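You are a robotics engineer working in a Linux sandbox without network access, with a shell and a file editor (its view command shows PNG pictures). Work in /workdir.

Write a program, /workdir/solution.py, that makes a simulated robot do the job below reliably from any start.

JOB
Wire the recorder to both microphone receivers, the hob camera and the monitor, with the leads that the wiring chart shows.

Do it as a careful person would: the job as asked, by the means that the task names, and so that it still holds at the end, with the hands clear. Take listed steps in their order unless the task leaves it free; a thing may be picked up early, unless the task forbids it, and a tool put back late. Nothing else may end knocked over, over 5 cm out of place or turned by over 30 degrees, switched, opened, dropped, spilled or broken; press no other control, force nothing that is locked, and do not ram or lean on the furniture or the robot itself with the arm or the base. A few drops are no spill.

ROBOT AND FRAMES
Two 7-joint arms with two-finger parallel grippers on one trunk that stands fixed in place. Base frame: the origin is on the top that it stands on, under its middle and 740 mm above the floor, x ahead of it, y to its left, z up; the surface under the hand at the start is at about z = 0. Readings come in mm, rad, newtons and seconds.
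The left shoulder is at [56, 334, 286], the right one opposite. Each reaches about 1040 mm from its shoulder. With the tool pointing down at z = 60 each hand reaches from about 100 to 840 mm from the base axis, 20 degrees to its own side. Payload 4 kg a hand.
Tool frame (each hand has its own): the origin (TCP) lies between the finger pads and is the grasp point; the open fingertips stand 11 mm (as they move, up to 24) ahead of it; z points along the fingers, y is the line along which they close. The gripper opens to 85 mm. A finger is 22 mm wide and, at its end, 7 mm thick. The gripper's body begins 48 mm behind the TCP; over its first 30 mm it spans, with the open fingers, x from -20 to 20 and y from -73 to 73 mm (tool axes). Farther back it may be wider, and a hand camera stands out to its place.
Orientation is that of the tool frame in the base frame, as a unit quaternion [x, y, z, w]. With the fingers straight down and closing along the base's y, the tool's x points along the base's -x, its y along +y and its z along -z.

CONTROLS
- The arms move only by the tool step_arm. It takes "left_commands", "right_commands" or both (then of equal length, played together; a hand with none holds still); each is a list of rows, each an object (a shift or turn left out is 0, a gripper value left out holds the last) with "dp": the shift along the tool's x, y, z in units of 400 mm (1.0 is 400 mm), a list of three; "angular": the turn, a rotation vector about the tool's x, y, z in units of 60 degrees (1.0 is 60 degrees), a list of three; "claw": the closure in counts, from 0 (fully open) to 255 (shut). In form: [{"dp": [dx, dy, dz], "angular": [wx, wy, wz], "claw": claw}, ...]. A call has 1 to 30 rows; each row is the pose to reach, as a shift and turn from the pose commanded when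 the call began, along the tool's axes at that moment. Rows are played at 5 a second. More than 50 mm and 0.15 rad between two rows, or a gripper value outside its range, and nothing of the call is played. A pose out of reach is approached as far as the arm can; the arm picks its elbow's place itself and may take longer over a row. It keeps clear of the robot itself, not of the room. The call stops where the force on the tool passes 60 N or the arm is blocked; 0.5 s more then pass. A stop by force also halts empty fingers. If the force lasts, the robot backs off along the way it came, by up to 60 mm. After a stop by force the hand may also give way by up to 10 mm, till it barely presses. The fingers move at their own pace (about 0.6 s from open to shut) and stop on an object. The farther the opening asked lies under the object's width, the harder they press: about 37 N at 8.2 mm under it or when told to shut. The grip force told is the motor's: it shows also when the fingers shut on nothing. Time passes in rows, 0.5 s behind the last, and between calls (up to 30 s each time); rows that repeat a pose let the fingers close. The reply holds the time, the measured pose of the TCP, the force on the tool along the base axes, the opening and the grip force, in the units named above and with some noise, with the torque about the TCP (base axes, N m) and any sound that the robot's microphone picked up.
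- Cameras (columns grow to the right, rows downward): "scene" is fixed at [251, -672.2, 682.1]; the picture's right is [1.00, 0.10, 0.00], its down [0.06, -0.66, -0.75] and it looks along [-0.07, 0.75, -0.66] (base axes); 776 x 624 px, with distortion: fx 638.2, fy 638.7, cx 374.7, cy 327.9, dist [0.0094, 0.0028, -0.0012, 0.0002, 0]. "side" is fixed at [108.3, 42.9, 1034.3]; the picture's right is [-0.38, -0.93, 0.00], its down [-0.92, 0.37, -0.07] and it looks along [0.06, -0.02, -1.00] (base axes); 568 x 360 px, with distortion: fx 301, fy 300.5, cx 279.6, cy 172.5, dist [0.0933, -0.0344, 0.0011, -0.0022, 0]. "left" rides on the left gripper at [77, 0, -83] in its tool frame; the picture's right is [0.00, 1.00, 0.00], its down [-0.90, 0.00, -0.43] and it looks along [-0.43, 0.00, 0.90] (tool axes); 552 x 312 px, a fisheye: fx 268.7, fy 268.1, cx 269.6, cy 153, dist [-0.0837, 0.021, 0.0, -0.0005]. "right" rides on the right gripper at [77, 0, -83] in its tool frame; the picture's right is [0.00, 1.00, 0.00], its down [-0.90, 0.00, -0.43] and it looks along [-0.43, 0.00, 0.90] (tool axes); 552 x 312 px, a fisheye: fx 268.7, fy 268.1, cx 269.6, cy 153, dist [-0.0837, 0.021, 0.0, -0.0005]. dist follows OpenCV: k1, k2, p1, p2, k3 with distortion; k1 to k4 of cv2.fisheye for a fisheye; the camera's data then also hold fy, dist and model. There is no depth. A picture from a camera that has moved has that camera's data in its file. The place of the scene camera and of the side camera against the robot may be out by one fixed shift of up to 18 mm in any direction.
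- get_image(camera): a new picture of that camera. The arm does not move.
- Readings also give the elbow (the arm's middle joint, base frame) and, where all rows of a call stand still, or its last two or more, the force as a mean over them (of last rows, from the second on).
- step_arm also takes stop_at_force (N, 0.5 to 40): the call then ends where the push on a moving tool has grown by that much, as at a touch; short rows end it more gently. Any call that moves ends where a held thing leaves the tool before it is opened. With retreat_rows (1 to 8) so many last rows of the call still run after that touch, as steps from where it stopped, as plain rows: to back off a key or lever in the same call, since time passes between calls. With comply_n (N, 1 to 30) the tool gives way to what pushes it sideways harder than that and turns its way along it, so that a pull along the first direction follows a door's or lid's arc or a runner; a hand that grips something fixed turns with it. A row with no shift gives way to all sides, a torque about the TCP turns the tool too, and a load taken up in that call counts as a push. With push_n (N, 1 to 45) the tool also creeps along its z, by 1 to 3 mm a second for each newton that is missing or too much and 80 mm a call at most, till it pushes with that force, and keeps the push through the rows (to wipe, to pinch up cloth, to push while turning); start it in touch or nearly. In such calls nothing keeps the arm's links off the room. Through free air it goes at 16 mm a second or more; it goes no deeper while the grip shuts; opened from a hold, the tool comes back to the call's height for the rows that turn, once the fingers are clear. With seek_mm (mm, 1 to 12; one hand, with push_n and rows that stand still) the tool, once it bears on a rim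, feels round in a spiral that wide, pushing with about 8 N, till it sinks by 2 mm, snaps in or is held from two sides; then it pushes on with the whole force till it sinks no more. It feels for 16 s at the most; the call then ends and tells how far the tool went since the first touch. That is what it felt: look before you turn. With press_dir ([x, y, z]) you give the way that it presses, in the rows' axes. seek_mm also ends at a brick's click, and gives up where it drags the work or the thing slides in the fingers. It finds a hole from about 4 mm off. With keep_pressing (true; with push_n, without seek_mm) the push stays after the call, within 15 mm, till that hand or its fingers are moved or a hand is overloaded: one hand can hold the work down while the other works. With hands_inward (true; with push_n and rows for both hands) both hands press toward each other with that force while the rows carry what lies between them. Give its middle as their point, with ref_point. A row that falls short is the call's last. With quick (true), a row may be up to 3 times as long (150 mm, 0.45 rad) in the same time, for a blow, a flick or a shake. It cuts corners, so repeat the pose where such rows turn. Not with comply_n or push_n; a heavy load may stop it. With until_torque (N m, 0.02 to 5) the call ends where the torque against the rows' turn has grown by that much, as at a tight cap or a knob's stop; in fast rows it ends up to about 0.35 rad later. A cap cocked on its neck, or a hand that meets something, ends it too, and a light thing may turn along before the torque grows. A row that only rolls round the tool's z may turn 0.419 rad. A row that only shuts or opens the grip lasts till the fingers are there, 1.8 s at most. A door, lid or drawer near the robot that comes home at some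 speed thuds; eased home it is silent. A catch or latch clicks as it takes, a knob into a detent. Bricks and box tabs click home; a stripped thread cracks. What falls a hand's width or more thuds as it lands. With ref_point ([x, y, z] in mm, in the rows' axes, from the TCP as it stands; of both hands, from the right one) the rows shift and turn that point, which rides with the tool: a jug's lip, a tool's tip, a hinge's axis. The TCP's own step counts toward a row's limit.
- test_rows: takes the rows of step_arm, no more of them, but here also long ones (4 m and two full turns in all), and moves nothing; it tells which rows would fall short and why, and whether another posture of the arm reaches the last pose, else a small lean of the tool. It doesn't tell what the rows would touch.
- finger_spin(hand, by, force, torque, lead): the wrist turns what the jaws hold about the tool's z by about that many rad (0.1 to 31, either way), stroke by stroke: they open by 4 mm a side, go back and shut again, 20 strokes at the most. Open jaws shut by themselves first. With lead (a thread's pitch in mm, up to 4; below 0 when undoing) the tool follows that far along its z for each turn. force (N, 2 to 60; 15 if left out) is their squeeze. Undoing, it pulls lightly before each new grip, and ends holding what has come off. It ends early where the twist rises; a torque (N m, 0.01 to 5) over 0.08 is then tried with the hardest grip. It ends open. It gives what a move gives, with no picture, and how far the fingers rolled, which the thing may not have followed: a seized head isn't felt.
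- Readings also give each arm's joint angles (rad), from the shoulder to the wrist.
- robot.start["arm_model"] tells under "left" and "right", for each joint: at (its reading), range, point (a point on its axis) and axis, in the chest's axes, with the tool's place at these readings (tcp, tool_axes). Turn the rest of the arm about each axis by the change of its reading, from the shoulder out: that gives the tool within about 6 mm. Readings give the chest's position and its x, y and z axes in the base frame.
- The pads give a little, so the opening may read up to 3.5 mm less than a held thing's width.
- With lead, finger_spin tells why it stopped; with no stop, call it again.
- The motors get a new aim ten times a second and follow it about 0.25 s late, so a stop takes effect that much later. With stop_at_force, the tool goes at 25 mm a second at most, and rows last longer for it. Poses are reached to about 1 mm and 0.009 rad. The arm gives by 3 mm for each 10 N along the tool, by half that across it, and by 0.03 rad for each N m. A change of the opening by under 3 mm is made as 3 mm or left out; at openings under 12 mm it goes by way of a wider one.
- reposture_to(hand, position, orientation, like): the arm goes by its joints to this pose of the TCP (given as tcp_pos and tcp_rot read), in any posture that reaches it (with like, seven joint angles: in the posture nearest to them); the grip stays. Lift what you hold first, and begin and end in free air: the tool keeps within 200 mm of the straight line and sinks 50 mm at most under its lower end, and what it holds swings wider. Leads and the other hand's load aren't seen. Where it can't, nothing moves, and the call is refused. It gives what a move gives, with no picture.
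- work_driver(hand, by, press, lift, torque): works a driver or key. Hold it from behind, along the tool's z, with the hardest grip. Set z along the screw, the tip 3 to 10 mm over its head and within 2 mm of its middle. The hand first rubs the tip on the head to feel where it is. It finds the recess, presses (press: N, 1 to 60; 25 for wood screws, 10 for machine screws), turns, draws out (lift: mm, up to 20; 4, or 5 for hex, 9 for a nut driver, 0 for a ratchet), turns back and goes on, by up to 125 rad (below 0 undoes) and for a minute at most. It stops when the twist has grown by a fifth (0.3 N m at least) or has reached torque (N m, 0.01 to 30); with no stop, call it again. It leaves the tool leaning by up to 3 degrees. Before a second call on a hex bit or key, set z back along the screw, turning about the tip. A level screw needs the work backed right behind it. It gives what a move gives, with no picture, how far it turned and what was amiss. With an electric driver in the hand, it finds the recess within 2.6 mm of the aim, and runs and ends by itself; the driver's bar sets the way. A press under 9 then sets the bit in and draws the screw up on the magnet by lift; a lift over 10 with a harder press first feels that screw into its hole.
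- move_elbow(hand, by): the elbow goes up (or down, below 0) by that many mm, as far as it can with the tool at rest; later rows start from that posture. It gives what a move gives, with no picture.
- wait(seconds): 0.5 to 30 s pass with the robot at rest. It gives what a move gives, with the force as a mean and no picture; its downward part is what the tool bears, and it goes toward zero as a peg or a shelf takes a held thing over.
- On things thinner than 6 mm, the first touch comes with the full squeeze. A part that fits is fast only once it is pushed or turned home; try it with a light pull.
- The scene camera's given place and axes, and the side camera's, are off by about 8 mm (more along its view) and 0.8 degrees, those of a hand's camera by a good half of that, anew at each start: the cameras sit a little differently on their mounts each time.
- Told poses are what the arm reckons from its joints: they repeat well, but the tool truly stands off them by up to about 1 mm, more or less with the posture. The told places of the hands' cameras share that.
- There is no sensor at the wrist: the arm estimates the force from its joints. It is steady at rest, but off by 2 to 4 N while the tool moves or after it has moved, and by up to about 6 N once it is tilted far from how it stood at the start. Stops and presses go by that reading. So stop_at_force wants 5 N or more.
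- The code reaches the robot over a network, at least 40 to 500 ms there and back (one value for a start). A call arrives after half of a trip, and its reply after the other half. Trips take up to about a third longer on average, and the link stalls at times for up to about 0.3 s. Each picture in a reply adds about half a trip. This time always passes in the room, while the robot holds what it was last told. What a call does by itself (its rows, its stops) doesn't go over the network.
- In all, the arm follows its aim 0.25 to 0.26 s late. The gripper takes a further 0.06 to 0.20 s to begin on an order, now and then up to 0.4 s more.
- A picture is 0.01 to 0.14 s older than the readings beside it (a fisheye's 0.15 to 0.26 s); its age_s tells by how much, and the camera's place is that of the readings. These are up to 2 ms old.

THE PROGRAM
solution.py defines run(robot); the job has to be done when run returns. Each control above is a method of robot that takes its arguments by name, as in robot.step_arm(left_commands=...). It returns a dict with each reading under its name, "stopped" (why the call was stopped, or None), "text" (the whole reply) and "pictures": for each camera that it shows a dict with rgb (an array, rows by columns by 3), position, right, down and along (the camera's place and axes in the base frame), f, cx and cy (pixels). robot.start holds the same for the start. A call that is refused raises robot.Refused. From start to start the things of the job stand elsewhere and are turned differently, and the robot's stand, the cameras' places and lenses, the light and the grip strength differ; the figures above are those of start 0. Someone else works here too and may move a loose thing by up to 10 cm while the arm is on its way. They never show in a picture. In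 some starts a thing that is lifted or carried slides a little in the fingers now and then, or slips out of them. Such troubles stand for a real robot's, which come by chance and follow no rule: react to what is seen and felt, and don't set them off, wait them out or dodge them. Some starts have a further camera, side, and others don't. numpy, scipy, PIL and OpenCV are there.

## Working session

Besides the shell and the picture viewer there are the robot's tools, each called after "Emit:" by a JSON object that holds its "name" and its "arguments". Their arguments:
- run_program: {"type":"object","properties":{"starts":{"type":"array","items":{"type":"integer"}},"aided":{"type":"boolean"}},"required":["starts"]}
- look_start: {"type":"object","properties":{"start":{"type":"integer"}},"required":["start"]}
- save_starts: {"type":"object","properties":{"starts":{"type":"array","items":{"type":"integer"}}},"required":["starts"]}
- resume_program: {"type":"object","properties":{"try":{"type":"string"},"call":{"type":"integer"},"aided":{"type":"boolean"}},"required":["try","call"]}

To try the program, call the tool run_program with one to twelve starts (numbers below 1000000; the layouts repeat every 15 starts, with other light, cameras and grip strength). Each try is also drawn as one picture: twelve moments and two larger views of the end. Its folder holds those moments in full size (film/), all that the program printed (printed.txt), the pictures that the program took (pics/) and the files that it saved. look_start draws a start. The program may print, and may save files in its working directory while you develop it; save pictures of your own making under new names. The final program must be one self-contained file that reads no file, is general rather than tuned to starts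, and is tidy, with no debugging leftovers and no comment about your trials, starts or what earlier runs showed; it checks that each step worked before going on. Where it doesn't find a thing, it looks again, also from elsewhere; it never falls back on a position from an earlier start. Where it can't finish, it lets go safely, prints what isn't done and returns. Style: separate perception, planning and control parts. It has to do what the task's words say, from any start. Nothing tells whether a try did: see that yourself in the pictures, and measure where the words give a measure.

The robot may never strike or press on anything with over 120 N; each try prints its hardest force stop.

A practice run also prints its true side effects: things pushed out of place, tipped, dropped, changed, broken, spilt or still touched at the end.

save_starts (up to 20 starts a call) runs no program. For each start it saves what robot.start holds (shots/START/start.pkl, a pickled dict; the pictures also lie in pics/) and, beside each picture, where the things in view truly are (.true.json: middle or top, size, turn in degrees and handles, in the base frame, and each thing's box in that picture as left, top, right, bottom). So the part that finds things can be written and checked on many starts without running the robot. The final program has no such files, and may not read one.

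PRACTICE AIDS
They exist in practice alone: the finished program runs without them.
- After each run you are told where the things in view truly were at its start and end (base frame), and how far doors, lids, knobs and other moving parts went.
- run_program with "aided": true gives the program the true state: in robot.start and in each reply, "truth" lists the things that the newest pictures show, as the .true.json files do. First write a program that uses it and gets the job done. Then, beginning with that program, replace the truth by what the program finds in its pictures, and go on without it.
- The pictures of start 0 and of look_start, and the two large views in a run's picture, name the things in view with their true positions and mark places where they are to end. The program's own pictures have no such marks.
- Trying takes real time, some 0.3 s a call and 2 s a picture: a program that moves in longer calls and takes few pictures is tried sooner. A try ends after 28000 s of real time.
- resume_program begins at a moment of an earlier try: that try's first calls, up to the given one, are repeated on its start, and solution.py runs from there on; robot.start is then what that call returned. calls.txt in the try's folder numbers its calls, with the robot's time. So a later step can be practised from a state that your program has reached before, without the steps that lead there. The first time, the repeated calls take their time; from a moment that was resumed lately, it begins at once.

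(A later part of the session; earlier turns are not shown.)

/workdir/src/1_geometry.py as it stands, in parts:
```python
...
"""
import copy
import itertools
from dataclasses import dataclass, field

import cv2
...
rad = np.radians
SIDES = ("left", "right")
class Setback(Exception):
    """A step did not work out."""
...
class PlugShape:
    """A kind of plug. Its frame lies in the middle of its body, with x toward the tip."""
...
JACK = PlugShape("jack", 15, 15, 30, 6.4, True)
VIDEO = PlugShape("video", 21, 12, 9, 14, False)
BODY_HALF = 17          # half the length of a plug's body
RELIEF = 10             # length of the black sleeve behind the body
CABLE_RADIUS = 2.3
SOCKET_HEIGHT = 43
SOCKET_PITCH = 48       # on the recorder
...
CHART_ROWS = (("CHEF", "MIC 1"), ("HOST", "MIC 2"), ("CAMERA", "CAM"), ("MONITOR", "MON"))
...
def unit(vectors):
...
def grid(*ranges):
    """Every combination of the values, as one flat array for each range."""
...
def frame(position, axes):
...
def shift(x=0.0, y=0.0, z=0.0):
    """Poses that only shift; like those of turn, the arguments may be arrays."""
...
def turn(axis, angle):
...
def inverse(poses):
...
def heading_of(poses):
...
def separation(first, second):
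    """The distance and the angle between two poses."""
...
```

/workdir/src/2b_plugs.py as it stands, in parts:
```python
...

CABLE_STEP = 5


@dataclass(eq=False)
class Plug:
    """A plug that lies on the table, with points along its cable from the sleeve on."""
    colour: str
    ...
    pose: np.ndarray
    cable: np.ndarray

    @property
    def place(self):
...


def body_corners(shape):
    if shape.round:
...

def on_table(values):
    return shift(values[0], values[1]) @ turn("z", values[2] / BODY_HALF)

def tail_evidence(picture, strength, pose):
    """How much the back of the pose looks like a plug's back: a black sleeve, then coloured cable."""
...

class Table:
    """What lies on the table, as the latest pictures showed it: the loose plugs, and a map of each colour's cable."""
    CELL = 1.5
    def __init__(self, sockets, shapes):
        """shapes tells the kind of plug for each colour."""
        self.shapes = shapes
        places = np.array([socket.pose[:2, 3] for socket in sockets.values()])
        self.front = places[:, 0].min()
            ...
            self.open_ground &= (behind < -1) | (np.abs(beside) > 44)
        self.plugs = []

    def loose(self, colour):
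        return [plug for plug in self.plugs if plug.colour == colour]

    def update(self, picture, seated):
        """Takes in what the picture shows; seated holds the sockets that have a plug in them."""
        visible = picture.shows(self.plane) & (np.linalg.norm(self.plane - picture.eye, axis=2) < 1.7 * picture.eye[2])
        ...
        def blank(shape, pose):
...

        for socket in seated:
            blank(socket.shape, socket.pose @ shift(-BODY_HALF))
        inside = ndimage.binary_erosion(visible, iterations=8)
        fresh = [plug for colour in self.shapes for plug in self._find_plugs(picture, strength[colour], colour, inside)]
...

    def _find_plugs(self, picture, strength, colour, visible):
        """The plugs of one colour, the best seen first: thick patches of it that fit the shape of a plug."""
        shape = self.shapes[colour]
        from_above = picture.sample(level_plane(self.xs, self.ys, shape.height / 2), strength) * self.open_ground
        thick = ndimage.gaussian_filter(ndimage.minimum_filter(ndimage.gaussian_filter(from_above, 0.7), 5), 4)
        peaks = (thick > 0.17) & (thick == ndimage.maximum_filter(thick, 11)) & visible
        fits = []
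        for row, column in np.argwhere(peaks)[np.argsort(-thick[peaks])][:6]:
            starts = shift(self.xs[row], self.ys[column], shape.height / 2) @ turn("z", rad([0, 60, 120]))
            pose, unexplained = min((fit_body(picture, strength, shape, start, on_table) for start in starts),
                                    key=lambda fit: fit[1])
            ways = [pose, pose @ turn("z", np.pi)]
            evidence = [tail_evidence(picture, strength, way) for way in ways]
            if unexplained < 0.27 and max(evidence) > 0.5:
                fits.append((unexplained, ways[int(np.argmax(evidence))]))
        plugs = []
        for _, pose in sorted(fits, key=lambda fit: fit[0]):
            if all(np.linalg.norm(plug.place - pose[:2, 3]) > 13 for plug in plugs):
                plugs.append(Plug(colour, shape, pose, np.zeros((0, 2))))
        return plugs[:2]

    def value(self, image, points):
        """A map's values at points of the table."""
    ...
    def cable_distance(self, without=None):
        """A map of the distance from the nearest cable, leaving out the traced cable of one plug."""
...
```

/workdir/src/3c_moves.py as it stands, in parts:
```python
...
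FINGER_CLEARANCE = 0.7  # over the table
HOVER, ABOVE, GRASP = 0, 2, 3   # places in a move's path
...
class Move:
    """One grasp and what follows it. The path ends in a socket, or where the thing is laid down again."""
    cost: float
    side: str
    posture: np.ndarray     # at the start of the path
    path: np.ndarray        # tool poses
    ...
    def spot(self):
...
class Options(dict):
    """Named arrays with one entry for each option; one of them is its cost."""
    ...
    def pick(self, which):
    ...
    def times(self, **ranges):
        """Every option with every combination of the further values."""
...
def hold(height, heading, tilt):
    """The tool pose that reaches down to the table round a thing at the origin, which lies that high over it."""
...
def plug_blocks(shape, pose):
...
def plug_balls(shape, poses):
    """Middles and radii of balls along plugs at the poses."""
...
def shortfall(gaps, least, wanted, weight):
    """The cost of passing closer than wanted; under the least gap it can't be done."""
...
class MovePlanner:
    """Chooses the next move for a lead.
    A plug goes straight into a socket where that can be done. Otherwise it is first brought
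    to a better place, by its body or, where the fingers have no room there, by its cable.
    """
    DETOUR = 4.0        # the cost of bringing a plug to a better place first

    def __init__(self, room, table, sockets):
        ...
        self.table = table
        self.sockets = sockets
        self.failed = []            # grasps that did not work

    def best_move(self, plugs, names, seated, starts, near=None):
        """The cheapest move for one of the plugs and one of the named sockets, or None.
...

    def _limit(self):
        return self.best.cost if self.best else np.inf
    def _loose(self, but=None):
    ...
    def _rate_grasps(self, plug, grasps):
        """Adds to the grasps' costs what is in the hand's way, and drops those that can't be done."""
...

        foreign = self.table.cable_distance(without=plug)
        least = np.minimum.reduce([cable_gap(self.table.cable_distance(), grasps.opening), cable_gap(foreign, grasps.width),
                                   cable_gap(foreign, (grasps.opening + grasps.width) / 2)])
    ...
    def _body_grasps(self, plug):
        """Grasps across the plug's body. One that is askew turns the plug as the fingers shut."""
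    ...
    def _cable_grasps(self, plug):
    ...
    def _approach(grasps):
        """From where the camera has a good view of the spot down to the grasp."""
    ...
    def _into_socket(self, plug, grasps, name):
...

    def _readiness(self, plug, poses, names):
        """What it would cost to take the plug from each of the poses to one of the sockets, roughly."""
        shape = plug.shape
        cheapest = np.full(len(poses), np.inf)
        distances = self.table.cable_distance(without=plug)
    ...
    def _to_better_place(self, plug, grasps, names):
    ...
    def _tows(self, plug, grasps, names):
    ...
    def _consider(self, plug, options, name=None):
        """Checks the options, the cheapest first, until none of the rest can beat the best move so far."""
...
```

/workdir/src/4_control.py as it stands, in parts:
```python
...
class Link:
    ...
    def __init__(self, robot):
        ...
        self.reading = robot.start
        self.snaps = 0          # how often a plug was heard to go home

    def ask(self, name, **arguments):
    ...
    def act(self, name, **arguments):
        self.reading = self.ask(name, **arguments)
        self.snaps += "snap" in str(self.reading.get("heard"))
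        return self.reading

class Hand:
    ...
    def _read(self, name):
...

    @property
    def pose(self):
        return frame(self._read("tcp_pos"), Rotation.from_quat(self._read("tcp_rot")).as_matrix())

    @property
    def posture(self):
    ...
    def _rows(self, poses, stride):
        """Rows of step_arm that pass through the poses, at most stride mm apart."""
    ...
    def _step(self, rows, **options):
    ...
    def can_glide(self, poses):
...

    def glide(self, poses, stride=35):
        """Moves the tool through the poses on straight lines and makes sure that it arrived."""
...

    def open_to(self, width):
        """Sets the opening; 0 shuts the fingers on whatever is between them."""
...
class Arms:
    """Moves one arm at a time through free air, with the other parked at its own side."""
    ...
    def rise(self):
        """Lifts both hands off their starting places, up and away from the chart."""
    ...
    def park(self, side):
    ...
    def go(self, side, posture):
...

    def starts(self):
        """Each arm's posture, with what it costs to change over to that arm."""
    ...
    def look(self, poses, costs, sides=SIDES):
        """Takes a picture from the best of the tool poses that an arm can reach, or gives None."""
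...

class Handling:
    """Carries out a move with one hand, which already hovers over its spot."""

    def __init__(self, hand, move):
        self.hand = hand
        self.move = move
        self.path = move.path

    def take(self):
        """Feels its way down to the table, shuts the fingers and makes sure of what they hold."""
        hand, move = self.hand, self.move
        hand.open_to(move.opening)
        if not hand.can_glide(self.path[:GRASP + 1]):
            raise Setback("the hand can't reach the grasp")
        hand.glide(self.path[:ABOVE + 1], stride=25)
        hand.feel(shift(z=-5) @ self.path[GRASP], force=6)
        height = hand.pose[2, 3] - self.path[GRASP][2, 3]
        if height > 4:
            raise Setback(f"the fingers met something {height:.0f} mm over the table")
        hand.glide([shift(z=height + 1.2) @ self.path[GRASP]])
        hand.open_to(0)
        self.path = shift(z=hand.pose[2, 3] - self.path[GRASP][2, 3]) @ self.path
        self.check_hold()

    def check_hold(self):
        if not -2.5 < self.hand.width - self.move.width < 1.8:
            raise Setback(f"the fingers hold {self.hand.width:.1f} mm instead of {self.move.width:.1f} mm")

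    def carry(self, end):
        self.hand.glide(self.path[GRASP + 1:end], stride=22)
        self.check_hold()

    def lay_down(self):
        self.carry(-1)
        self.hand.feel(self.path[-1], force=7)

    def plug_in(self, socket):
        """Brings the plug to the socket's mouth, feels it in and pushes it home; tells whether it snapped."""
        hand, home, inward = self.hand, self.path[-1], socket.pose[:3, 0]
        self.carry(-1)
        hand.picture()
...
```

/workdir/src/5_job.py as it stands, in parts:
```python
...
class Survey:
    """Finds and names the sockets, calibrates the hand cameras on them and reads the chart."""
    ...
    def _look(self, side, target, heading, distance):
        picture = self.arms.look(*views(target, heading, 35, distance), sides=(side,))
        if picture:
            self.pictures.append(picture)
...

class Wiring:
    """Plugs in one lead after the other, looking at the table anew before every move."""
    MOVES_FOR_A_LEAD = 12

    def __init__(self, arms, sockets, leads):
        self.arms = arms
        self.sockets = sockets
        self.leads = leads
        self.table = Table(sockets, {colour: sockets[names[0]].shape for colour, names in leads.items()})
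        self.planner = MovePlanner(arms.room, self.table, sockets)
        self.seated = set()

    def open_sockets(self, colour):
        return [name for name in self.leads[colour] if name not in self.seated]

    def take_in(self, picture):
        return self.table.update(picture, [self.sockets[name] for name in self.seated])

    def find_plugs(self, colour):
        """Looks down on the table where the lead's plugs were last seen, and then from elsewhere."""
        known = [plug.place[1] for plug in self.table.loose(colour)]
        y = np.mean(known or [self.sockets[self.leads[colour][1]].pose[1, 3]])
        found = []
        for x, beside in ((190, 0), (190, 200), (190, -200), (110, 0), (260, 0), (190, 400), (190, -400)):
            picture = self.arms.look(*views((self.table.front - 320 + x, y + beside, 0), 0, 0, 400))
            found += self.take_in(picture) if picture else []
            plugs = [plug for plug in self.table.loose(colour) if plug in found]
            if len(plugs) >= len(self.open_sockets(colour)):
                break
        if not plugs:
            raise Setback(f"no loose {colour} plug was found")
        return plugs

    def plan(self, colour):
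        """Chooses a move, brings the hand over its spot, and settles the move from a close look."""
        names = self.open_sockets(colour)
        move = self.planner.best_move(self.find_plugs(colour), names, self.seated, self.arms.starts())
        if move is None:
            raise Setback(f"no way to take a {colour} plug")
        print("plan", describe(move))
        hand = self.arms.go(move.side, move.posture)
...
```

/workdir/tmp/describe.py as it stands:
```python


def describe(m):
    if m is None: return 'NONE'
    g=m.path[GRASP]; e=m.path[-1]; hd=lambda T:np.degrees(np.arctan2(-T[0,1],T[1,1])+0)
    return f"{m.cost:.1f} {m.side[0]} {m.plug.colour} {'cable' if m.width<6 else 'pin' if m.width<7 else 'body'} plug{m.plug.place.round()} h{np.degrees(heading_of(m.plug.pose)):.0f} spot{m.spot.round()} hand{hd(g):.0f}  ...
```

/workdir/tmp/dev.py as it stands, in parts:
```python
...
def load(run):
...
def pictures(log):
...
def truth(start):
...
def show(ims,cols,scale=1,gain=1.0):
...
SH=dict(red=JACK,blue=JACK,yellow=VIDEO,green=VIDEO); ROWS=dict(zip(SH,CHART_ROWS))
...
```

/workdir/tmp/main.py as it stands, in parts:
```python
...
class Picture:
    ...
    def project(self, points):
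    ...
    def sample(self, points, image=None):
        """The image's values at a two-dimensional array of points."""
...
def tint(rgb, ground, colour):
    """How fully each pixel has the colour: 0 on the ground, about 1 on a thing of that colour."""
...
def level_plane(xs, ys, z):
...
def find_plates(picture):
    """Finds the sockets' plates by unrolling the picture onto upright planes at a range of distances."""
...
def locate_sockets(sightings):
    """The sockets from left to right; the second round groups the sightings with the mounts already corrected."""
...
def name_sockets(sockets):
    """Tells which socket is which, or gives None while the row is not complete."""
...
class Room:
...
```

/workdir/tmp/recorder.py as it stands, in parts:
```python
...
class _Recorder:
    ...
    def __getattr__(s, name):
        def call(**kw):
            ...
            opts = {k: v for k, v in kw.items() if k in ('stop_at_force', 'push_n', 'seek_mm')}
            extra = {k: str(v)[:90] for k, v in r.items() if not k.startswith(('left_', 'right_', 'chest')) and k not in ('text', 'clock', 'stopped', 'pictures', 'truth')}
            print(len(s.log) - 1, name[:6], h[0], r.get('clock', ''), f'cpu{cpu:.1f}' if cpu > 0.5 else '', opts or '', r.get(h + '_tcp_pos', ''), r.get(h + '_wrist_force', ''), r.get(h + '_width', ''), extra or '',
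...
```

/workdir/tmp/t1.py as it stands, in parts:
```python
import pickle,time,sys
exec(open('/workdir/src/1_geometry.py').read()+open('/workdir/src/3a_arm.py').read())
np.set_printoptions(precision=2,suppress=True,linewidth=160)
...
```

Emit:
{"name": "resume_program", "arguments": {"try": "014_start0", "call": 76}}

```text
start 0: the program ran to its end; ended at 216 s after 25 calls; force stops 0; side effects: rs blue lead a is still touched; picture: runs/018_start0/film.png
truly, at the start (base frame, mm): blue lead middle [192.0, 317.0, 4.0]; blue jack plug middle [234.0, 172.0, 8.0], turned -178.0 degrees; blue jack plug middle [192.0, 154.0, 8.0], turned -175.0 degrees; red lead middle [153.0, 249.0, 3.0]; red jack plug middle [109.0, 97.0, 8.0], turned 155.0 degrees; red jack plug middle [66.0, 118.0, 8.0], turned 156.0 degrees; yellow lead middle [224.0, -139.0, 5.0]; yellow video plug middle [254.0, 4.0, 6.0], turned 0.0 degrees; yellow video plug middle [206.0, 9.0, 6.0], turned -7.0 degrees; green lead middle [191.0, -208.0, 3.0]; green video plug middle [120.0, -81.0, 6.0], turned 38.0 degrees; green video plug middle [87.0, -103.0, 6.0], turned 35.0 degrees; wiring chart middle [614.0, -50.0, 178.0], turned -94.0 degrees
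truly, at the end (base frame, mm): blue lead middle [191.0, 162.0, 14.0]; blue jack plug middle [265.0, 39.0, 44.0], turned -90.0 degrees; blue jack plug middle [181.0, 66.0, 7.0], turned -143.0 degrees; red lead middle [153.0, 249.0, 3.0]; red jack plug middle [109.0, 97.0, 8.0], turned 156.0 degrees; red jack plug middle [66.0, 118.0, 8.0], turned 156.0 degrees; yellow lead middle [224.0, -139.0, 5.0]; yellow video plug middle [254.0, 4.0, 6.0], turned 0.0 degrees; yellow video plug middle [206.0, 9.0, 6.0], turned -6.0 degrees; green lead middle [191.0, -208.0, 3.0]; green video plug middle [120.0, -81.0, 6.0], turned 38.0 degrees; green video plug middle [87.0, -103.0, 6.0], turned 35.0 degrees; wiring chart middle [614.0, -50.0, 178.0], turned -94.0 degrees
touch 0 0 [35.3  0.3 -0.8] [ 0.1 -0.   0.1] [ 1.7  1.9 -0.7] None 132.3 stopped in row 5 (
seek ref [47.4  1.4 -0.4] [-2.6  2.2  0. ] [-2.7  0.1  1.2] snap 141.1 stopped in row 10 
push [48.1  1.5 -0.3] [-3.1  3.4  0.4] [-27.7  -3.    6.3] None 143.8 None
pull 6 [47.6  1.4 -1.2] [-2.6  2.3  0. ] [-1.7  0.2  0.7] None 146.9 stopped in row 12 
pull 10 [47.5  1.4 -1.2] [-2.6  2.3 -0.1] [-1.   0.3  1.3] None 148.4 stopped in row 4 (
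pull 15 [38.9  1.3 -1.3] [-2.5  2.3 -0.2] [-1.8  1.8  1.4] None 150.9 stopped in row 9 (
pull 20 [ 6.1  1.7 -0.9] [-2.5  2.  -0.2] [ 0.5 -0.1  1.8] pop 155.2 None
back [-0.1 -0.5  1. ] [-0.   0.3  0.2] [-0.9 -0.8  0.8] None 156.2 None
touch 3 2.5 [17.   3.2  1.9] [ 0.   0.2 -0.1] [-1.1 -0.6 -0.1] None 159.2 stopped in row 3 (
seek ref [48.7  0.6 -1.2] [-0.6  2.9  0.4] [-0.6  0.   1.3] snap 167.4 stopped in row 10 
feel 28 [49.7  0.6 -1.7] [-1.1  3.7  0.7] [-1.  -0.2 -0.8] None 169.4 stopped in row 7 (
pull 6 [49.6  0.5 -1.8] [-0.5  3.3  0.5] [ 0.8  1.1 -1.7] None 170.7 stopped in row 3 (
pull 10 [49.4  0.4 -1.9] [-0.4  3.1  0.4] [ 1.5  0.2 -1.2] None 172.4 stopped in row 5 (
pull 15 [14.1  0.8 -1.2] [-0.5  2.9  0.5] [1.5 1.  1.5] pop 176.6 None
back [ 0.2 -0.3  0. ] [-0.1 -0.1  0.1] [ 0.2 -1.   2.3] None 177.7 None
touch -1 -3.5 [29.5  0.1 -3.6] [0.3 0.5 0.3] [0.5 1.6 0. ] None 180.8 stopped in row 4 (
seek ref [48.2  1.8 -1.8] [-3.3 -0.6 -0.3] [-1.4  0.2  1.4] snap 190.2 stopped in row 10 
seek again [48.2  1.5 -1.8] [-2.2 -0.5 -0.2] [-7.3 -0.2  4.2] None 207.6 None
pull 6 [48.   1.8 -2. ] [-3.2 -0.8 -0.3] [ 0.3 -0.7  2.5] None 209.3 stopped in row 6 (
pull 10 [46.6  1.7 -1.9] [-3.2 -0.7 -0.3] [-1.6 -1.8  2.3] None 211.0 stopped in row 5 (
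pull 15 [12.5  1.6 -2. ] [-3.2 -0.7 -0.4] [-0.6 -0.9  2.8] pop 215.3 None
back [0.5 0.1 0.3] [-0.   0.1  0.1] [-0.7  0.3  1.4] None 216.4 None
```

```bash
cd /workdir
cd tmp && cat > t9.py <<'E'
from dev import *
L=load('014'); P=pictures(L)
ims=[]
for i in (222,247,273,287,293):
    p=P[i]; c=np.round(p.project([295,-75,8])).astype(int); print(i,c)
    ims.append(cv2.resize(cv2.getRectSubPix(p.rgb,(100,100),(float(c[0]),float(c[1]))),None,fx=4,fy=4,interpolation=cv2.INTER_CUBIC)*1.3)
show(ims,5,1)
E
python t9.py
```

```text
222 [221 172]
247 [274 172]
273 [284 171]
287 [241 187]
293 [245 135]
```

View /workdir/tmp/v.png

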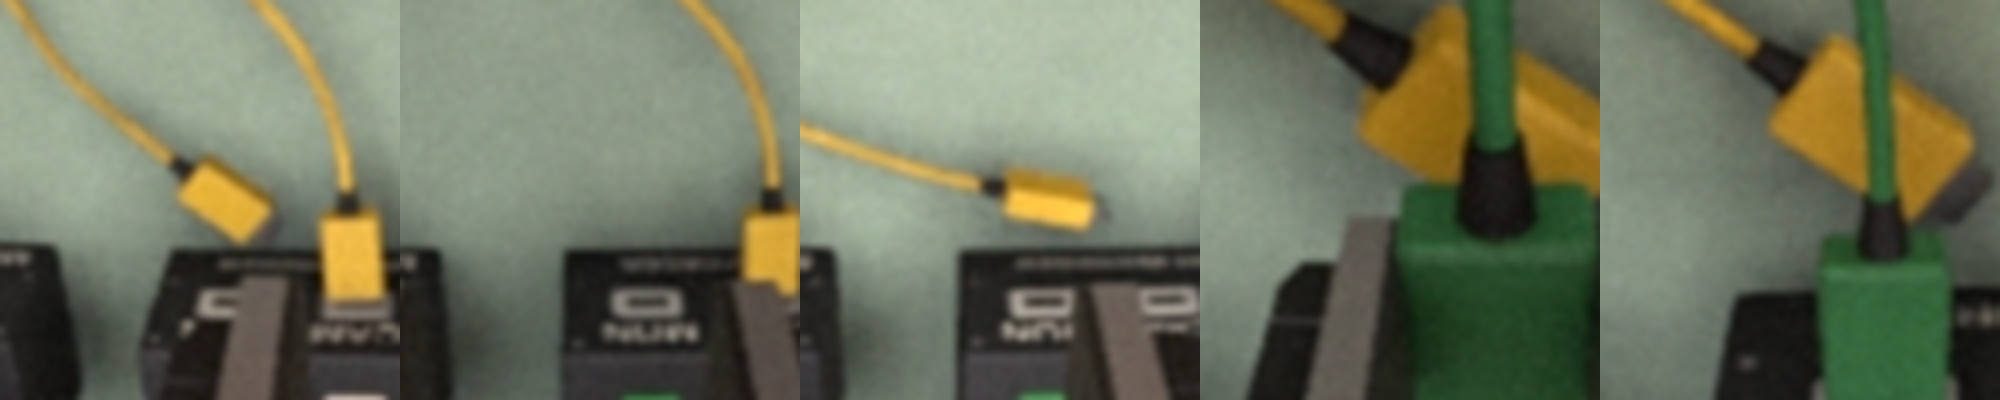

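```bash
cd /workdir && python - <<'E'
import re
p='src/1_geometry.py'; s=open(p).read()
s=s.replace('import copy\n','').replace('from dataclasses import dataclass, field','from dataclasses import dataclass')
s=s.replace('''VIDEO = PlugShape("video", 21, 12, 9, 14, False)
BODY_HALF = 17          # half the length of a plug's body
''','''VIDEO = PlugShape("video", 21, 12, 9, 14, False)
VIDEO_ON_EDGE = PlugShape("video, on its edge", 12, 21, 9, 5, False)
BODY_HALF = 17          # half the length of a plug's body
EDGE_RADIUS = 1.2       # of the body's edges
''')
open(p,'w').write(s)
p='src/2b_plugs.py'; s=open(p).read()
a=s.index('def body_corners'); b=s.index('def on_table')
s=s[:a]+'''def ring(x, half_width, half_height, corners):
    """The corners of a cross-section of a plug: four for a box, more for a round part."""
    angles = (np.arange(corners) + 0.5) * 2 * np.pi / corners
    reach = 1 / np.cos(np.pi / corners)
    return np.column_stack([np.full(corners, x), reach * half_width * np.cos(angles), reach * half_height * np.sin(angles)])


def body_core(shape):
    """The corners of a plug's body with its rounded edges taken off."""
    return np.vstack([ring(end * (BODY_HALF - EDGE_RADIUS), shape.width / 2 - EDGE_RADIUS, shape.height / 2 - EDGE_RADIUS,
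                           16 if shape.round else 4) for end in (-1, 1)])


SLEEVE = np.vstack([ring(-BODY_HALF, 4.5, 4.5, 8), ring(-BODY_HALF - RELIEF - 8, 3.5, 3.5, 8)])


def depth_inside(picture, points, pixels):
    """How many pixels inside the outline round the points each of the pixels lies."""
    corners = picture.project(points)
    hull = corners[cv2.convexHull(np.float32(corners), returnPoints=False)[:, 0]]
    inward = unit((np.roll(hull, -1, axis=0) - hull) @ np.array([[0, 1], [-1, 0]]))
    return (pixels @ inward.T - (hull * inward).sum(axis=1)).min(axis=1)


def pixels_round(picture, shape, pose, margin):
    """The pixels of a plug's body and of a rim round it, margin mm wide, and the pixels per mm there."""
    scale = picture.camera.focus[0] / np.linalg.norm(pose[:3, 3] - picture.eye)
    column, row = np.round(picture.project(pose[:3, 3])).astype(int)
    reach = int(scale * (BODY_HALF + 8 + margin)) + 2
    rows, columns = picture.rgb.shape[:2]
    pixels = np.column_stack(grid(np.arange(max(column - reach, 0), min(column + reach, columns)),
                                  np.arange(max(row - reach, 0), min(row + reach, rows))))
    depth = depth_inside(picture, place(pose, body_core(shape)), pixels)
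    return pixels[depth > -(margin + EDGE_RADIUS) * scale - 1], scale


def fit_body(picture, strength, shape, pose, moved, margins=(7, 4)):
    """Fits a plug's body to an image of its colour; moved(values) is the change of pose for three values.

    Gives the pose and the share of the colour's contrast that stays unexplained.
    """
    core, unexplained = body_core(shape), np.inf
    for margin in margins:
        pixels, scale = pixels_round(picture, shape, pose, margin)
        pixels = pixels[depth_inside(picture, place(pose, SLEEVE), pixels) < -1]
        if len(pixels) < 40:
            return pose, np.inf
        seen = strength[pixels[:, 1], pixels[:, 0]]
        level = max(np.percentile(seen, 85), 0.5)

        def misfit(values):
            depth = depth_inside(picture, place(pose @ moved(values[:3]), core), pixels) + EDGE_RADIUS * scale
            drawn = 0.5 + 0.5 * np.tanh((depth + values[3]) / 1.3)
            return np.r_[drawn - np.minimum(seen / level, 1), 0.02 * values[:3], 2 * (values[3] + 0.1)]

        result = optimize.least_squares(misfit, np.zeros(4), max_nfev=15, ftol=1e-3)
        pose = pose @ moved(result.x[:3])
        unexplained = np.sqrt(np.mean(result.fun[:-4] ** 2))
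    return pose, unexplained


'''+s[b:]
s=s.replace('''def tail_evidence''','''def find_along(picture, colour, shape, pose, guesses):
    """How far a plug lies ahead of the pose on its own axis, or None where the picture shows none there."""
    strength = tint(picture.rgb, picture.camera.ground, colour)
    found, unexplained = min((fit_body(picture, strength, shape, pose @ shift(guess), on_table) for guess in guesses),
                             key=lambda fit: fit[1])
    ahead, beside, _ = (inverse(pose) @ found)[:3, 3]
    return ahead if unexplained < WORST_FIT and abs(beside) < 5 and separation(pose, found)[1] < 0.2 else None


def tail_evidence''')
s=s.replace('CABLE_STEP = 5\n','CABLE_STEP = 5\nWORST_FIT = 0.27\n')
a=s.index('    def _find_plugs'); b=s.index('    def value(')
s=s[:a]+'''    def _find_plugs(self, picture, strength, colour, visible):
        """The plugs of one colour, the best seen first: thick patches of it that fit the shape of a plug."""
        kind = self.shapes[colour]
        from_above = picture.sample(level_plane(self.xs, self.ys, kind.height / 2), strength) * self.open_ground
        thick = ndimage.gaussian_filter(ndimage.minimum_filter(ndimage.gaussian_filter(from_above, 0.7), 5), 4)
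        peaks = (thick > 0.17) & (thick == ndimage.maximum_filter(thick, 11)) & visible
        fits = []
        for row, column in np.argwhere(peaks)[np.argsort(-thick[peaks])][:6]:
            for shape in (kind,) if kind.round else (kind, VIDEO_ON_EDGE):
                pose, unexplained = fit_lying_plug(picture, strength, shape, self.xs[row], self.ys[column])
                if unexplained < WORST_FIT:
                    fits.append((unexplained * (1 if shape is kind else 1.15), Plug(colour, shape, pose)))
        plugs = []
        for _, plug in sorted(fits, key=lambda fit: fit[0]):
            if all(np.linalg.norm(other.place - plug.place) > 13 for other in plugs):
                plugs.append(plug)
        return plugs[:2]

'''+s[b:]
s=s.replace('''class Table:''','''def fit_lying_plug(picture, strength, shape, x, y):
    """Fits a plug that lies near a point of the table, and tells its tip from its back."""
    starts = shift(x, y, shape.height / 2) @ turn("z", rad([0, 60, 120]))
    pose = min((fit_body(picture, strength, shape, start, on_table) for start in starts), key=lambda fit: fit[1])[0]
    ways = [pose, pose @ turn("z", np.pi)]
    evidence = [tail_evidence(picture, strength, way) for way in ways]
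    if max(evidence) < 0.5:
        return pose, np.inf
    return fit_body(picture, strength, shape, ways[int(np.argmax(evidence))], on_table, margins=(4, 4))


class Table:''')
s=s.replace('''    cable: np.ndarray

''','''    cable: np.ndarray = None

''')
open(p,'w').write(s)
E
cd tmp && cat > t9.py <<'E'
from dev import *
L=load('014'); P=pictures(L)
PP=list(P.values())
N=name_sockets(locate_sockets([s for p in PP[:10] for s in find_plates(p)])); measure_ground(PP[:10],N)
print(np.round([t[1:] for t in truth(0)],1))
T=Table(N,SH)
for i in (57,60,63,68,94,116,121,147,167,171,222,225,247,252,273,278,293):
    t=time.time(); f=T.update(P[i],[]); print(i,f'{time.time()-t:.1f}s',[(p.colour[0],p.shape.width,*p.place.round(1).tolist(),int(np.degrees(heading_of(p.pose)))) for p in f])
pre={77:('blue','MIC 2'),103:('blue','HOST'),130:('red','CHEF'),156:('red','MIC 1'),180:('yellow','CAM'),234:('yellow','CAMERA'),261:('green','MONITOR'),287:('green','MON')}
for i,(c,n) in pre.items():
    p=P[i]; s=N[n]; sh=s.shape
    before=s.pose@shift(-BODY_HALF-sh.tip_length-STAND_OFF)
    print(i,c,n,find_along(p,c,sh,before,(0,)),fit_body(p,tint(p.rgb,p.camera.ground,c),sh,before,on_table)[1])
for i,c,n in [(87,'blue','MIC 2'),(191,'yellow','CAM'),(293,'green','MON'),(218,'yellow','CAM'),(194,'yellow','CAM'),(191,'red','MIC 1'),(191,'blue','MIC 2'),(293,'yellow','CAM'),(293,'green','MONITOR'),(293,'blue','MIC 2')]:
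    p=P[i]; s=N[n]; sh=s.shape; home=s.pose@shift(-BODY_HALF)
    print(i,c,n,find_along(p,c,sh,home,(0,-12)),fit_body(p,tint(p.rgb,p.camera.ground,c),sh,home,on_table)[1])
E
python t9.py
```

```text
[[ 233.7  182.    -1.5]
 [ 191.1  164.    -1.5]
 [ 113.2  106.1   -2. ]
 [  70.1  127.1   -2. ]
 [ 254.     4.5    1.6]
 [ 206.1    9.5    1.4]
 [ 119.7  -80.6    2.2]
 [  86.7 -102.6    2.2]]
57 1.2s [('r', 15, 70.4, 127.0, -113), ('r', 15, 113.4, 106.1, -114), ('b', 15, 191.8, 165.2, -85), ('b', 15, 233.9, 183.6, -87), ('y', 21, 205.9, 7.7, 82), ('y', 21, 255.0, 3.2, 91), ('g', 21, 89.1, -104.9, 124), ('g', 21, 121.8, -82.9, 127)]
60 1.2s [('r', 15, 70.2, 127.1, -114), ('r', 15, 113.2, 105.8, -114), ('b', 15, 233.9, 182.5, -88), ('b', 15, 191.9, 164.4, -85), ('y', 21, 206.0, 6.6, 83), ('y', 21, 255.1, 2.3, 91), ('g', 21, 121.9, -83.2, 126), ('g', 21, 89.9, -105.9, 125)]
63 0.9s [('r', 15, 113.2, 105.9, -114), ('r', 15, 70.2, 127.0, -114), ('b', 15, 233.9, 182.5, -88), ('b', 15, 191.9, 164.4, -84), ('y', 21, 205.9, 6.8, 83), ('y', 21, 255.0, 2.2, 90), ('g', 21, 121.8, -83.0, 126), ('g', 21, 89.9, -105.7, 125)]
68 0.5s [('r', 15, 68.9, 124.5, -114), ('b', 15, 191.1, 162.1, -85), ('b', 15, 233.4, 180.2, -88)]
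94 0.5s [('r', 15, 112.8, 104.6, -114), ('b', 15, 176.9, 72.9, -53)]
116 1.0s [('r', 15, 69.8, 126.9, -114), ('r', 15, 112.7, 105.5, -114), ('y', 21, 254.5, 2.4, 90), ('y', 21, 205.4, 6.2, 84), ('g', 21, 88.3, -105.8, 124), ('g', 21, 121.2, -83.5, 128)]
121 0.9s [('r', 15, 112.2, 104.0, -113), ('r', 15, 69.1, 125.5, -114), ('y', 21, 206.0, 1.9, 84), ('y', 21, 255.4, -2.5, 95)]
147 0.3s [('r', 15, 79.0, 144.4, -103)]
167 0.9s [('r', 15, 325.5, 96.0, 0), ('r', 15, 326.0, 248.7, -3), ('y', 21, 255.1, 4.5, 90), ('y', 21, 206.0, 7.6, 85), ('g', 21, 88.6, -104.7, 125), ('g', 21, 121.3, -82.5, 129)]
171 0.9s [('y', 21, 254.6, 5.8, 90), ('y', 21, 205.4, 9.0, 84), ('g', 21, 118.4, -79.9, 127)]
222 1.0s [('r', 15, 326.7, 252.2, -3), ('y', 21, 294.1, -61.5, 51), ('g', 21, 49.9, -99.6, 106), ('g', 21, 119.1, -69.3, 116)]
225 0.5s [('y', 21, 292.7, -61.0, 51)]
247 1.0s [('r', 15, 326.8, 109.0, 0), ('r', 15, 326.2, 262.4, 0), ('y', 21, 326.9, -333.1, 3), ('y', 21, 317.4, 0.5, 9), ('g', 21, 49.1, -98.0, 106), ('g', 21, 116.4, -64.1, 112)]
252 1.0s [('y', 21, 332.4, 29.2, 2), ('g', 21, 47.3, -97.9, 107), ('g', 21, 115.3, -63.8, 113)]
273 0.9s [('r', 15, 326.8, 109.8, 0), ('r', 15, 325.9, 263.3, -1), ('b', 15, 325.3, 56.2, 0), ('y', 12, 291.5, -53.1, 78), ('y', 21, 327.2, -332.5, 0), ('g', 21, 50.4, -99.8, 111)]
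278 0.5s [('g', 21, 49.0, -98.3, 111)]
293 2.0s [('r', 15, 329.2, 122.6, 0), ('b', 15, 328.4, 62.8, 0), ('g', 21, 328.2, -218.0, 2)]
77 blue MIC 2 -0.44526005604853935 0.0957335770463416
103 blue HOST 1.2585418877506527 0.13870674020713988
130 red CHEF 0.6273209240782194 0.15390089644328966
156 red MIC 1 0.07484192212143626 0.12361839168368477
180 yellow CAM 0.5566882440172094 0.14552630069113037
234 yellow CAMERA 0.6560642682692901 0.14049369084904745
261 green MONITOR 0.6130033009518456 0.10881089304577726
287 green MON 1.3798832228513334 0.12058533825728494
87 blue MIC 2 0.7726832369516501 0.07356623742702638
191 yellow CAM -5.054823860535009 0.13115190448620292
293 green MON -0.4476997755057823 0.1252136305075141
218 yellow CAM -5.940070055609283 0.15239209027739914
194 yellow CAM -5.472287109396916 0.1828926105833233
191 red MIC 1 1.3697926656943196 0.10174164634676022
191 blue MIC 2 -0.8339362327151321 0.1322621894510852
293 yellow CAM None 0.3466397185632836
293 green MONITOR -0.6148586570474777 0.0974009748974047
293 blue MIC 2 -0.3194661877669773 0.0903879020059105
```

```bash
cd /workdir && python - <<'E'
p='src/2b_plugs.py'; s=open(p).read()
s=s.replace('''    """A plug that lies on the table, with points along its cable from the sleeve on."""''','''    """A plug that lies on the table, with points along its cable from the sleeve on, or that sits in a socket."""''')
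s=s.replace('''    cable: np.ndarray = None
''','''    cable: np.ndarray = None
    socket: str = None
''')
s=s.replace('''    """What lies on the table, as the latest pictures showed it: the loose plugs, and a map of each colour's cable."""''',
'''    """What the latest pictures showed: the loose plugs, those in sockets, and a map of each colour's cable."""''')
s=s.replace('''        self.shapes = shapes
        places''','''        self.sockets = sockets
        self.shapes = shapes
        places''')
s=s.replace('''        self.plugs = []

''','''        self.plugs = []
        self.inserted = {}

''')
s=s.replace('''    def update(self, picture, seated):
        """Takes in what the picture shows; seated holds the sockets that have a plug in them."""''','''    def inspect(self, picture, name, colour):
        """Notes the plug that the picture shows in a socket; gives how far it stands out, or None without one."""
        shape = self.sockets[name].shape
        home = self.sockets[name].pose @ shift(-BODY_HALF)
        ahead = find_along(picture, colour, shape, home, (0, -shape.tip_length / 2))
        self.inserted.pop(name, None)
        if ahead is None or not -shape.tip_length - 2 < ahead < 5:
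            return None
        self.inserted[name] = Plug(colour, shape, home @ shift(min(ahead, 0)), socket=name)
        return -ahead

    def update(self, picture):
        """Takes in what the picture shows of the table, and gives the loose plugs that were found in it."""''')
s=s.replace('''        for socket in seated:
            blank(socket.shape, socket.pose @ shift(-BODY_HALF))
''','''        for plug in self.inserted.values():
            blank(plug.shape, plug.pose)
''')
s=s.replace('''                if unexplained < WORST_FIT:
''','''                if unexplained < WORST_FIT and self.value(self.open_ground, pose[:2, 3] + (4, 0)) > 0.5:
''')
open(p,'w').write(s)

p='src/3c_moves.py'; s=open(p).read()
s=s.replace('''    """One grasp and what follows it. The path ends in a socket, or where the thing is laid down again."""''',
'''    """One grasp and what follows it. The path ends in a socket, or where the thing is laid down again.

    With no opening it is not a grasp but a push with the shut fingers.
    """''')
s=s.replace('''    to a better place, by its body or, where the fingers have no room there, by its cable.
''','''    to a better place, by its body or, where the fingers have no room there, by its cable.
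    One that stands on its edge is tipped over, and one that is only part way in is put in anew.
''')
a=s.index('    def best_move'); b=s.index('    def _limit')
s=s[:a]+'''    def best_move(self, plugs, names, starts, near=None):
        """The cheapest move for one of the plugs and one of the named sockets, or None.

        starts gives each arm's posture and what its use costs. With near, the arm already
        hovers over that spot: the move begins at its posture, and with a grasp close by.
        """
        self.solid = self.room.fixed() + [part for plug in self.table.inserted.values() if plug not in plugs
                                          for part in plug_blocks(plug.shape, plug.pose)]
        self.starts, self.near, self.best = starts, near, None
        grasps = {plug: self._body_grasps(plug) for plug in plugs if plug.shape is not VIDEO_ON_EDGE}
        for plug in plugs:
            if plug.socket:
                self._consider(plug, self._out_and_in(plug, grasps[plug]), plug.socket)
            elif plug not in grasps:
                self._consider(plug, self._tip_over(plug))
            else:
                for name in names:
                    self._consider(plug, self._into_socket(plug, grasps[plug], name), name)
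        for plug in [plug for plug in plugs if not plug.socket]:
            if self._limit() > self.DETOUR and len(grasps.get(plug, ())):
                self._consider(plug, self._to_better_place(plug, grasps[plug], names))
            if self._limit() > self.DETOUR + 1 and len(pinches := self._cable_grasps(plug)):
                self._consider(plug, self._tows(plug, pinches, names))
        return self.best

'''+s[b:]
s=s.replace('''        foreign = self.table.cable_distance(without=plug)
        least''','''        foreign = self.table.cable_distance(without=None if plug.socket else plug)
        least''')
s=s.replace('''    def _readiness(self''','''    def _out_and_in(self, plug, grasps):
        options = grasps.pick((grasps.askew == 0) & (grasps.lean > rad(-5)) & (grasps.along < 5)).times(aside=(0, 35))
        home = self.sockets[plug.socket].pose @ shift(-BODY_HALF)
        entering = [home @ shift(-plug.shape.tip_length - STAND_OFF), home]
        options["path"] = np.stack(self._approach(options) + [pose @ options.held for pose in entering], axis=1)
        return options

    def _tip_over(self, plug):
        """The shut fingers sweep across the plug, just high enough to pass over it once it lies flat."""
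        pushes = Options(cost=np.zeros(1)).times(
            side=(-1, 1), heading=rad(np.arange(0, 360, 45)), lean=rad([-15, 0, 15, 30]), aside=(0, 35), opening=(0,), width=(0,))
        pushes["anchor"] = plug.pose @ shift(0, 25 * pushes.side, plug.shape.width + 2 - plug.shape.height / 2)
        fingers = hold(FINGER_CLEARANCE, pushes.heading, pushes.lean)
        pushes["grasp"] = pushes.anchor @ fingers
        pushes["end"] = pushes.anchor @ shift(0, -27 * pushes.side) @ fingers
        fallen = plug.pose @ shift(0, -17 * pushes.side)
        pushes["cost"] = (self.DETOUR - 1 + 3 * pushes.lean ** 2 + 0.2 * (1 - np.cos(pushes.heading)) + pushes.aside / 150
                          + shortfall(gap(self.solid + self._loose(but=plug), *plug_balls(VIDEO, fallen)), 1, 40, 2))
        pushes = self._rate_grasps(plug, pushes)
        pushes["path"] = np.stack(self._approach(pushes) + [pushes.end], axis=1)
        return pushes

    def _readiness(self''')
s=s.replace('''        """What it would cost to take the plug from each of the poses to one of the sockets, roughly."""
        shape = plug.shape
''','''        """What it would cost to take the plug from each of the poses to one of the sockets, roughly."""
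        shape = self.table.shapes[plug.colour]
''')
open(p,'w').write(s)

p='src/4_control.py'; s=open(p).read()
s=s.replace('''        self.snaps = 0          # how often a plug was heard to go home
''','''        self.sounds = []        # a snap for each plug that went home, a pop for each that came out
''')
s=s.replace('''        self.snaps += "snap" in str(self.reading.get("heard"))
''','''        self.sounds += re.findall("snap|pop", str(self.reading.get("heard")))
''')
s=s.replace('''    @property
    def force(self):
        return self._read("wrist_force")

''','')
a=s.index('    def glide('); b=s.index('    def open_to')
s=s[:a]+'''    def glide(self, poses, stride=35, **guard):
        """Moves the tool through the poses on straight lines and makes sure that it arrived."""
        poses = list(poses)
        while poses:
            count = max(n for n in range(1, len(poses) + 1) if n == 1 or len(self._rows(poses[:n], stride)) < 30)
            for way in (poses[:count], poses[count - 1:count]):
                rows = self._rows(way, stride)
                stopped = self._step(rows + rows[-1:], **guard)["stopped"]
                distance, angle = separation(self.pose, way[-1])
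                if stopped or distance < 3 and angle < 0.04:
                    break
            if stopped or distance > 5 or angle > 0.06:
                raise Setback(f"the {self.side} hand did not arrive ({stopped or f'{distance:.0f} mm short'})")
            poses = poses[count:]

    def feel(self, pose, force):
        """Moves slowly toward the pose until something pushes back; tells whether it did."""
        stride = max(4, separation(self.pose, pose)[0] / 29)
        return bool(self._step(self._rows([pose], stride), stop_at_force=force)["stopped"])

    def seek(self, direction, tip):
        """Feels round for a hole and pushes into it. The tool gives way about the tip, a point in its own frame."""
        self._step([{}] * 10, push_n=30, seek_mm=5, press_dir=(self.pose[:3, :3].T @ direction).tolist(), ref_point=tip.tolist())

'''+s[b:]
s=s.replace('''    def starts(self):''','''    def retire(self):
        """Leaves both hands well clear of the work."""
        for side in sorted(SIDES, key=lambda side: self.hands[side].pose[2, 3]):
            try:
                self.park(side)
            except Setback as setback:
                print(f"The {side} arm stays where it is: {setback}.")

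    def starts(self):''')
a=s.index('class Handling:')
s=s[:a]+'''class Handling:
    """Carries out a move with one hand, which already hovers over its spot."""
    SNAG = 15           # a pull of so many N on the cable ends a carry

    def __init__(self, hand, move):
        self.hand = hand
        self.move = move
        self.path = move.path
        self.taken = False

    def _descend(self):
        self.hand.open_to(self.move.opening)
        if not self.hand.can_glide(self.path[:GRASP + 1]):
            raise Setback("the hand can't reach down there")
        self.hand.glide(self.path[:ABOVE + 1], stride=25)

    def tip_over(self):
        self._descend()
        self.hand.glide(self.path[GRASP:], stride=5, stop_at_force=8)

    def take(self):
        """Feels its way down to the table, shuts the fingers and makes sure of what they hold."""
        hand, grasp = self.hand, self.path[GRASP]
        self._descend()
        height = hand.pose[2, 3] - grasp[2, 3] + 1.2 if hand.feel(shift(z=-5) @ grasp, force=6) else 0
        if height > 5:
            raise Setback(f"the fingers met something {height:.0f} mm too early")
        hand.glide([shift(z=height) @ grasp])
        hand.open_to(0)
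        self.path = shift(z=hand.pose[2, 3] - grasp[2, 3]) @ self.path
        self._check_hold()
        self.taken = True

    def _holds(self):
        return -2.5 < self.hand.width - self.move.width < 1.8

    def _check_hold(self):
        if not self._holds():
            raise Setback(f"the fingers hold {self.hand.width:.1f} mm instead of {self.move.width:.1f} mm")

    def carry(self):
        """Goes along the path up to its last step."""
        self.hand.glide(self.path[GRASP + 1:-1], stride=22, stop_at_force=self.SNAG)
        self._check_hold()

    def lay_down(self):
        self.hand.feel(self.path[-1], force=7)

    def plug_in(self, socket):
        """From just before the socket's mouth, feels the plug in and pushes till it snaps home."""
        for _ in range(2):
            if self._push_home(socket):
                return
            back = (self.path[-2][:3, 3] - self.hand.pose[:3, 3]) @ socket.pose[:3, 0] * socket.pose[:3, 0]
            self.hand.glide([shift(*back) @ self.hand.pose, self.path[-2]], stride=6)
            self._check_hold()
        raise Setback("the plug did not go home")

    def _push_home(self, socket):
        hand, home, inward = self.hand, self.path[-1], socket.pose[:3, 0]
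        heard_before = len(hand.link.sounds)

        def snapped():
            return hand.link.sounds[heard_before:][-1:] == ["snap"]

        touched = hand.feel(shift(*(8 * inward)) @ home, force=7)
        print("   touch", (hand.pose[:3, 3] - home[:3, 3]).round(1))
        if touched and not snapped():
            hand.seek(inward, place(inverse(home) @ socket.pose, [[socket.shape.tip_length, 0, 0]])[0])
            print("   seek", (hand.pose[:3, 3] - home[:3, 3]).round(1), round(np.degrees(separation(hand.pose, home)[1]), 1), snapped())
        if touched and not snapped() and (home[:3, 3] - hand.pose[:3, 3]) @ inward < socket.shape.tip_length - 2:
            hand.feel(shift(*(55 * inward)) @ hand.pose, force=30)
            print("   push", (hand.pose[:3, 3] - home[:3, 3]).round(1), snapped())
        return snapped()

    def put_back(self):
        """Returns what the fingers still hold along the way that it came."""
        if self.taken and self.hand.width > 2:
            way = self.path[GRASP + 1:-1]
            here = np.argmin(np.linalg.norm(way[:, :3, 3] - self.hand.pose[:3, 3], axis=1))
            self.hand.glide(way[here::-1], stride=22, stop_at_force=self.SNAG)
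            self.hand.feel(self.path[GRASP], force=7)

    def let_go(self):
        """Opens the fingers and lifts them clear: first straight up, then also away from the devices."""
        if self.move.opening:
            self.hand.open_to(max(self.move.width, self.hand.width * self.taken) + 12)
        clear = shift(z=25) @ self.hand.pose
        back = 15 if self.move.socket and clear[2, 3] > self.path[-1][2, 3] + 15 else 0
        self.hand.glide([clear, shift(-back, 0, max(125 - clear[2, 3], 25)) @ clear])
'''
open(p,'w').write(s)
p='src/1_geometry.py'; s=open(p).read()
s=s.replace('import itertools\n','import itertools\nimport re\n')
open(p,'w').write(s)

p='src/5_job.py'; s=open(p).read()
s=s.replace('''        picture = self.arms.look(*views(target, heading, 35, distance), sides=(side,))
        if picture:''','''        picture = self.arms.look(*views(target, heading, 35, distance), sides=(side,))
        if picture:''')
a=s.index('class Wiring:')
s=s[:a]+'''class Wiring:
    """Plugs in one lead after the other, looking at the table anew before every move."""
    ROUNDS = 3
    MOVES_FOR_A_LEAD = 10
    STANDING_OUT = 3        # a plug that is further out than this is not home

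    def __init__(self, arms, sockets, leads):
        self.arms = arms
        self.sockets = sockets
        self.leads = leads
        self.colours = {name: colour for colour, names in leads.items() for name in names}
        self.table = Table(sockets, {colour: sockets[names[0]].shape for colour, names in leads.items()})
        self.planner = MovePlanner(arms.room, self.table, sockets)
        self.seated = set()     # sockets whose plug was heard to snap in and is seen to be home

    def open_sockets(self, colour):
        return [name for name in self.leads[colour] if name not in self.seated]

    def inspect(self, names):
        """Looks at the sockets from close by, and once more from the side at those that don't seem right."""
        for heading in (0, 30):
            waiting, names = sorted(names, key=lambda name: self.sockets[name].pose[1, 3]), []
            while waiting:
                places = np.array([self.sockets[name].pose[:3, 3] for name in waiting])
                count = np.sum(places[:, 1] < places[0, 1] + 150)
                picture = self.arms.look(*views(places[:count].mean(axis=0), heading, 15, 180 + 12 * count))
                for name in waiting[:count]:
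                    out = picture and self.table.inspect(picture, name, self.colours[name])
                    print("   inspect", name, out)
                    if out is None or out > self.STANDING_OUT:
                        names.append(name)
                waiting = waiting[count:]
        self.seated -= set(names)

    def find_plugs(self, colour):
        """Looks down on the table where the lead's plugs were last seen, and then from elsewhere."""
        wanted = sum(name not in self.table.inserted for name in self.leads[colour])
        known = [plug.place[1] for plug in self.table.loose(colour)]
        y = np.mean(known or [self.sockets[name].pose[1, 3] for name in self.leads[colour]])
        found, plugs = [], []
        for x, beside in ((190, 0), (190, 200), (190, -200), (110, 0), (260, 0), (190, 400), (190, -400)):
            if len(plugs) < wanted:
                picture = self.arms.look(*views((self.table.front - 320 + x, y + beside, 0), 0, 0, 400))
                found += self.table.update(picture) if picture else []
                plugs = [plug for plug in self.table.loose(colour) if plug in found]
        return plugs

    def plan(self, colour):
        """Chooses a move, brings the hand over its spot, and settles the move from a close look."""
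        names = self.open_sockets(colour)
        part_way = [self.table.inserted[name] for name in names if name in self.table.inserted]
        move = self.planner.best_move(part_way[:1] or self.find_plugs(colour), names, self.arms.starts())
        print("plan", describe(move))
        if move is None:
            return None
        hand = self.arms.go(move.side, move.posture)
        if part_way:
            return move
        self.table.update(hand.picture())
        plugs = [plug for plug in self.table.loose(colour) if np.linalg.norm(plug.place - move.plug.place) < 25]
        settled = self.planner.best_move(plugs, names, {move.side: (hand.posture, 0)}, near=move.spot)
        print("  ->", describe(settled))
        if settled is None or settled.cost > move.cost + 2.5:
            self.planner.failed.append(move.path[GRASP])
            raise Setback("the close look showed things otherwise")
        return settled

    def carry_out(self, move):
        handling = Handling(self.arms.hands[move.side], move)
        at_socket = False
        try:
            if not move.opening:
                self.planner.failed.append(move.path[GRASP])
                handling.tip_over()
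                return
            handling.take()
            handling.carry()
            if move.socket:
                at_socket = True
                print("   in hand", find_along(handling.hand.picture(), move.plug.colour, move.plug.shape, self.sockets[move.socket].pose @ shift(-BODY_HALF - move.plug.shape.tip_length - STAND_OFF), (0,)))
                handling.plug_in(self.sockets[move.socket])
                self.seated.add(move.socket)
                self.table.plugs = [plug for plug in self.table.plugs if plug is not move.plug]
            else:
                handling.lay_down()
        except Setback:
            self.planner.failed.append(move.path[GRASP])
            handling.put_back()
            raise
        finally:
            handling.let_go()
            if at_socket or move.plug.socket:
                self.inspect([move.socket])

    def wire(self, colour):
        impasses = 0
        for _ in range(self.MOVES_FOR_A_LEAD):
            if not self.open_sockets(colour) or impasses == 2:
                return
            try:
                move = self.plan(colour)
                impasses += move is None
                if move:
                    self.carry_out(move)
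            except Setback as setback:
                print(f"The {colour} lead: {setback}.")

    def order(self):
        """The leads in the job's order; of the two microphones', the one with a plug nearer the devices goes first."""
        first, second, *rest = self.leads
        nearness = {colour: max((plug.place[0] for plug in self.find_plugs(colour)), default=0) for colour in (first, second)}
        return sorted(nearness, key=nearness.get, reverse=True) + rest

    def run(self):
        colours = self.order()
        for _ in range(self.ROUNDS):
            for colour in colours:
                self.wire(colour)
            self.inspect(self.seated)
            if len(self.seated) == len(self.sockets):
                return


def run(robot):
    arms = Arms(robot)
    wiring = None
    try:
        arms.rise()
        wiring = Wiring(arms, *Survey(arms).run())
        wiring.run()
    except Setback as setback:
        print(f"Stopped: {setback}.")
    arms.retire()
    missing = [name for row in CHART_ROWS for name in row if wiring is None or name not in wiring.seated]
    print(f"Not done: no plug is home in {', '.join(missing)}." if missing else "All four leads are plugged in at both ends.")
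'''
open(p,'w').write(s)
E
sed -i "s/{'cable' if m.width<6 else/{'tip' if not m.width else 'cable' if m.width<6 else/" tmp/describe.py
sed -i "s/if not k.startswith(('left_', 'right_', 'chest'))/if not k.startswith(('left_', 'right_', 'chest', 'left joints', 'right joints', 'taken'))/" tmp/recorder.py
./build.sh tmp/describe.py tmp/recorder.py
```

```text
1823 solution.py
```

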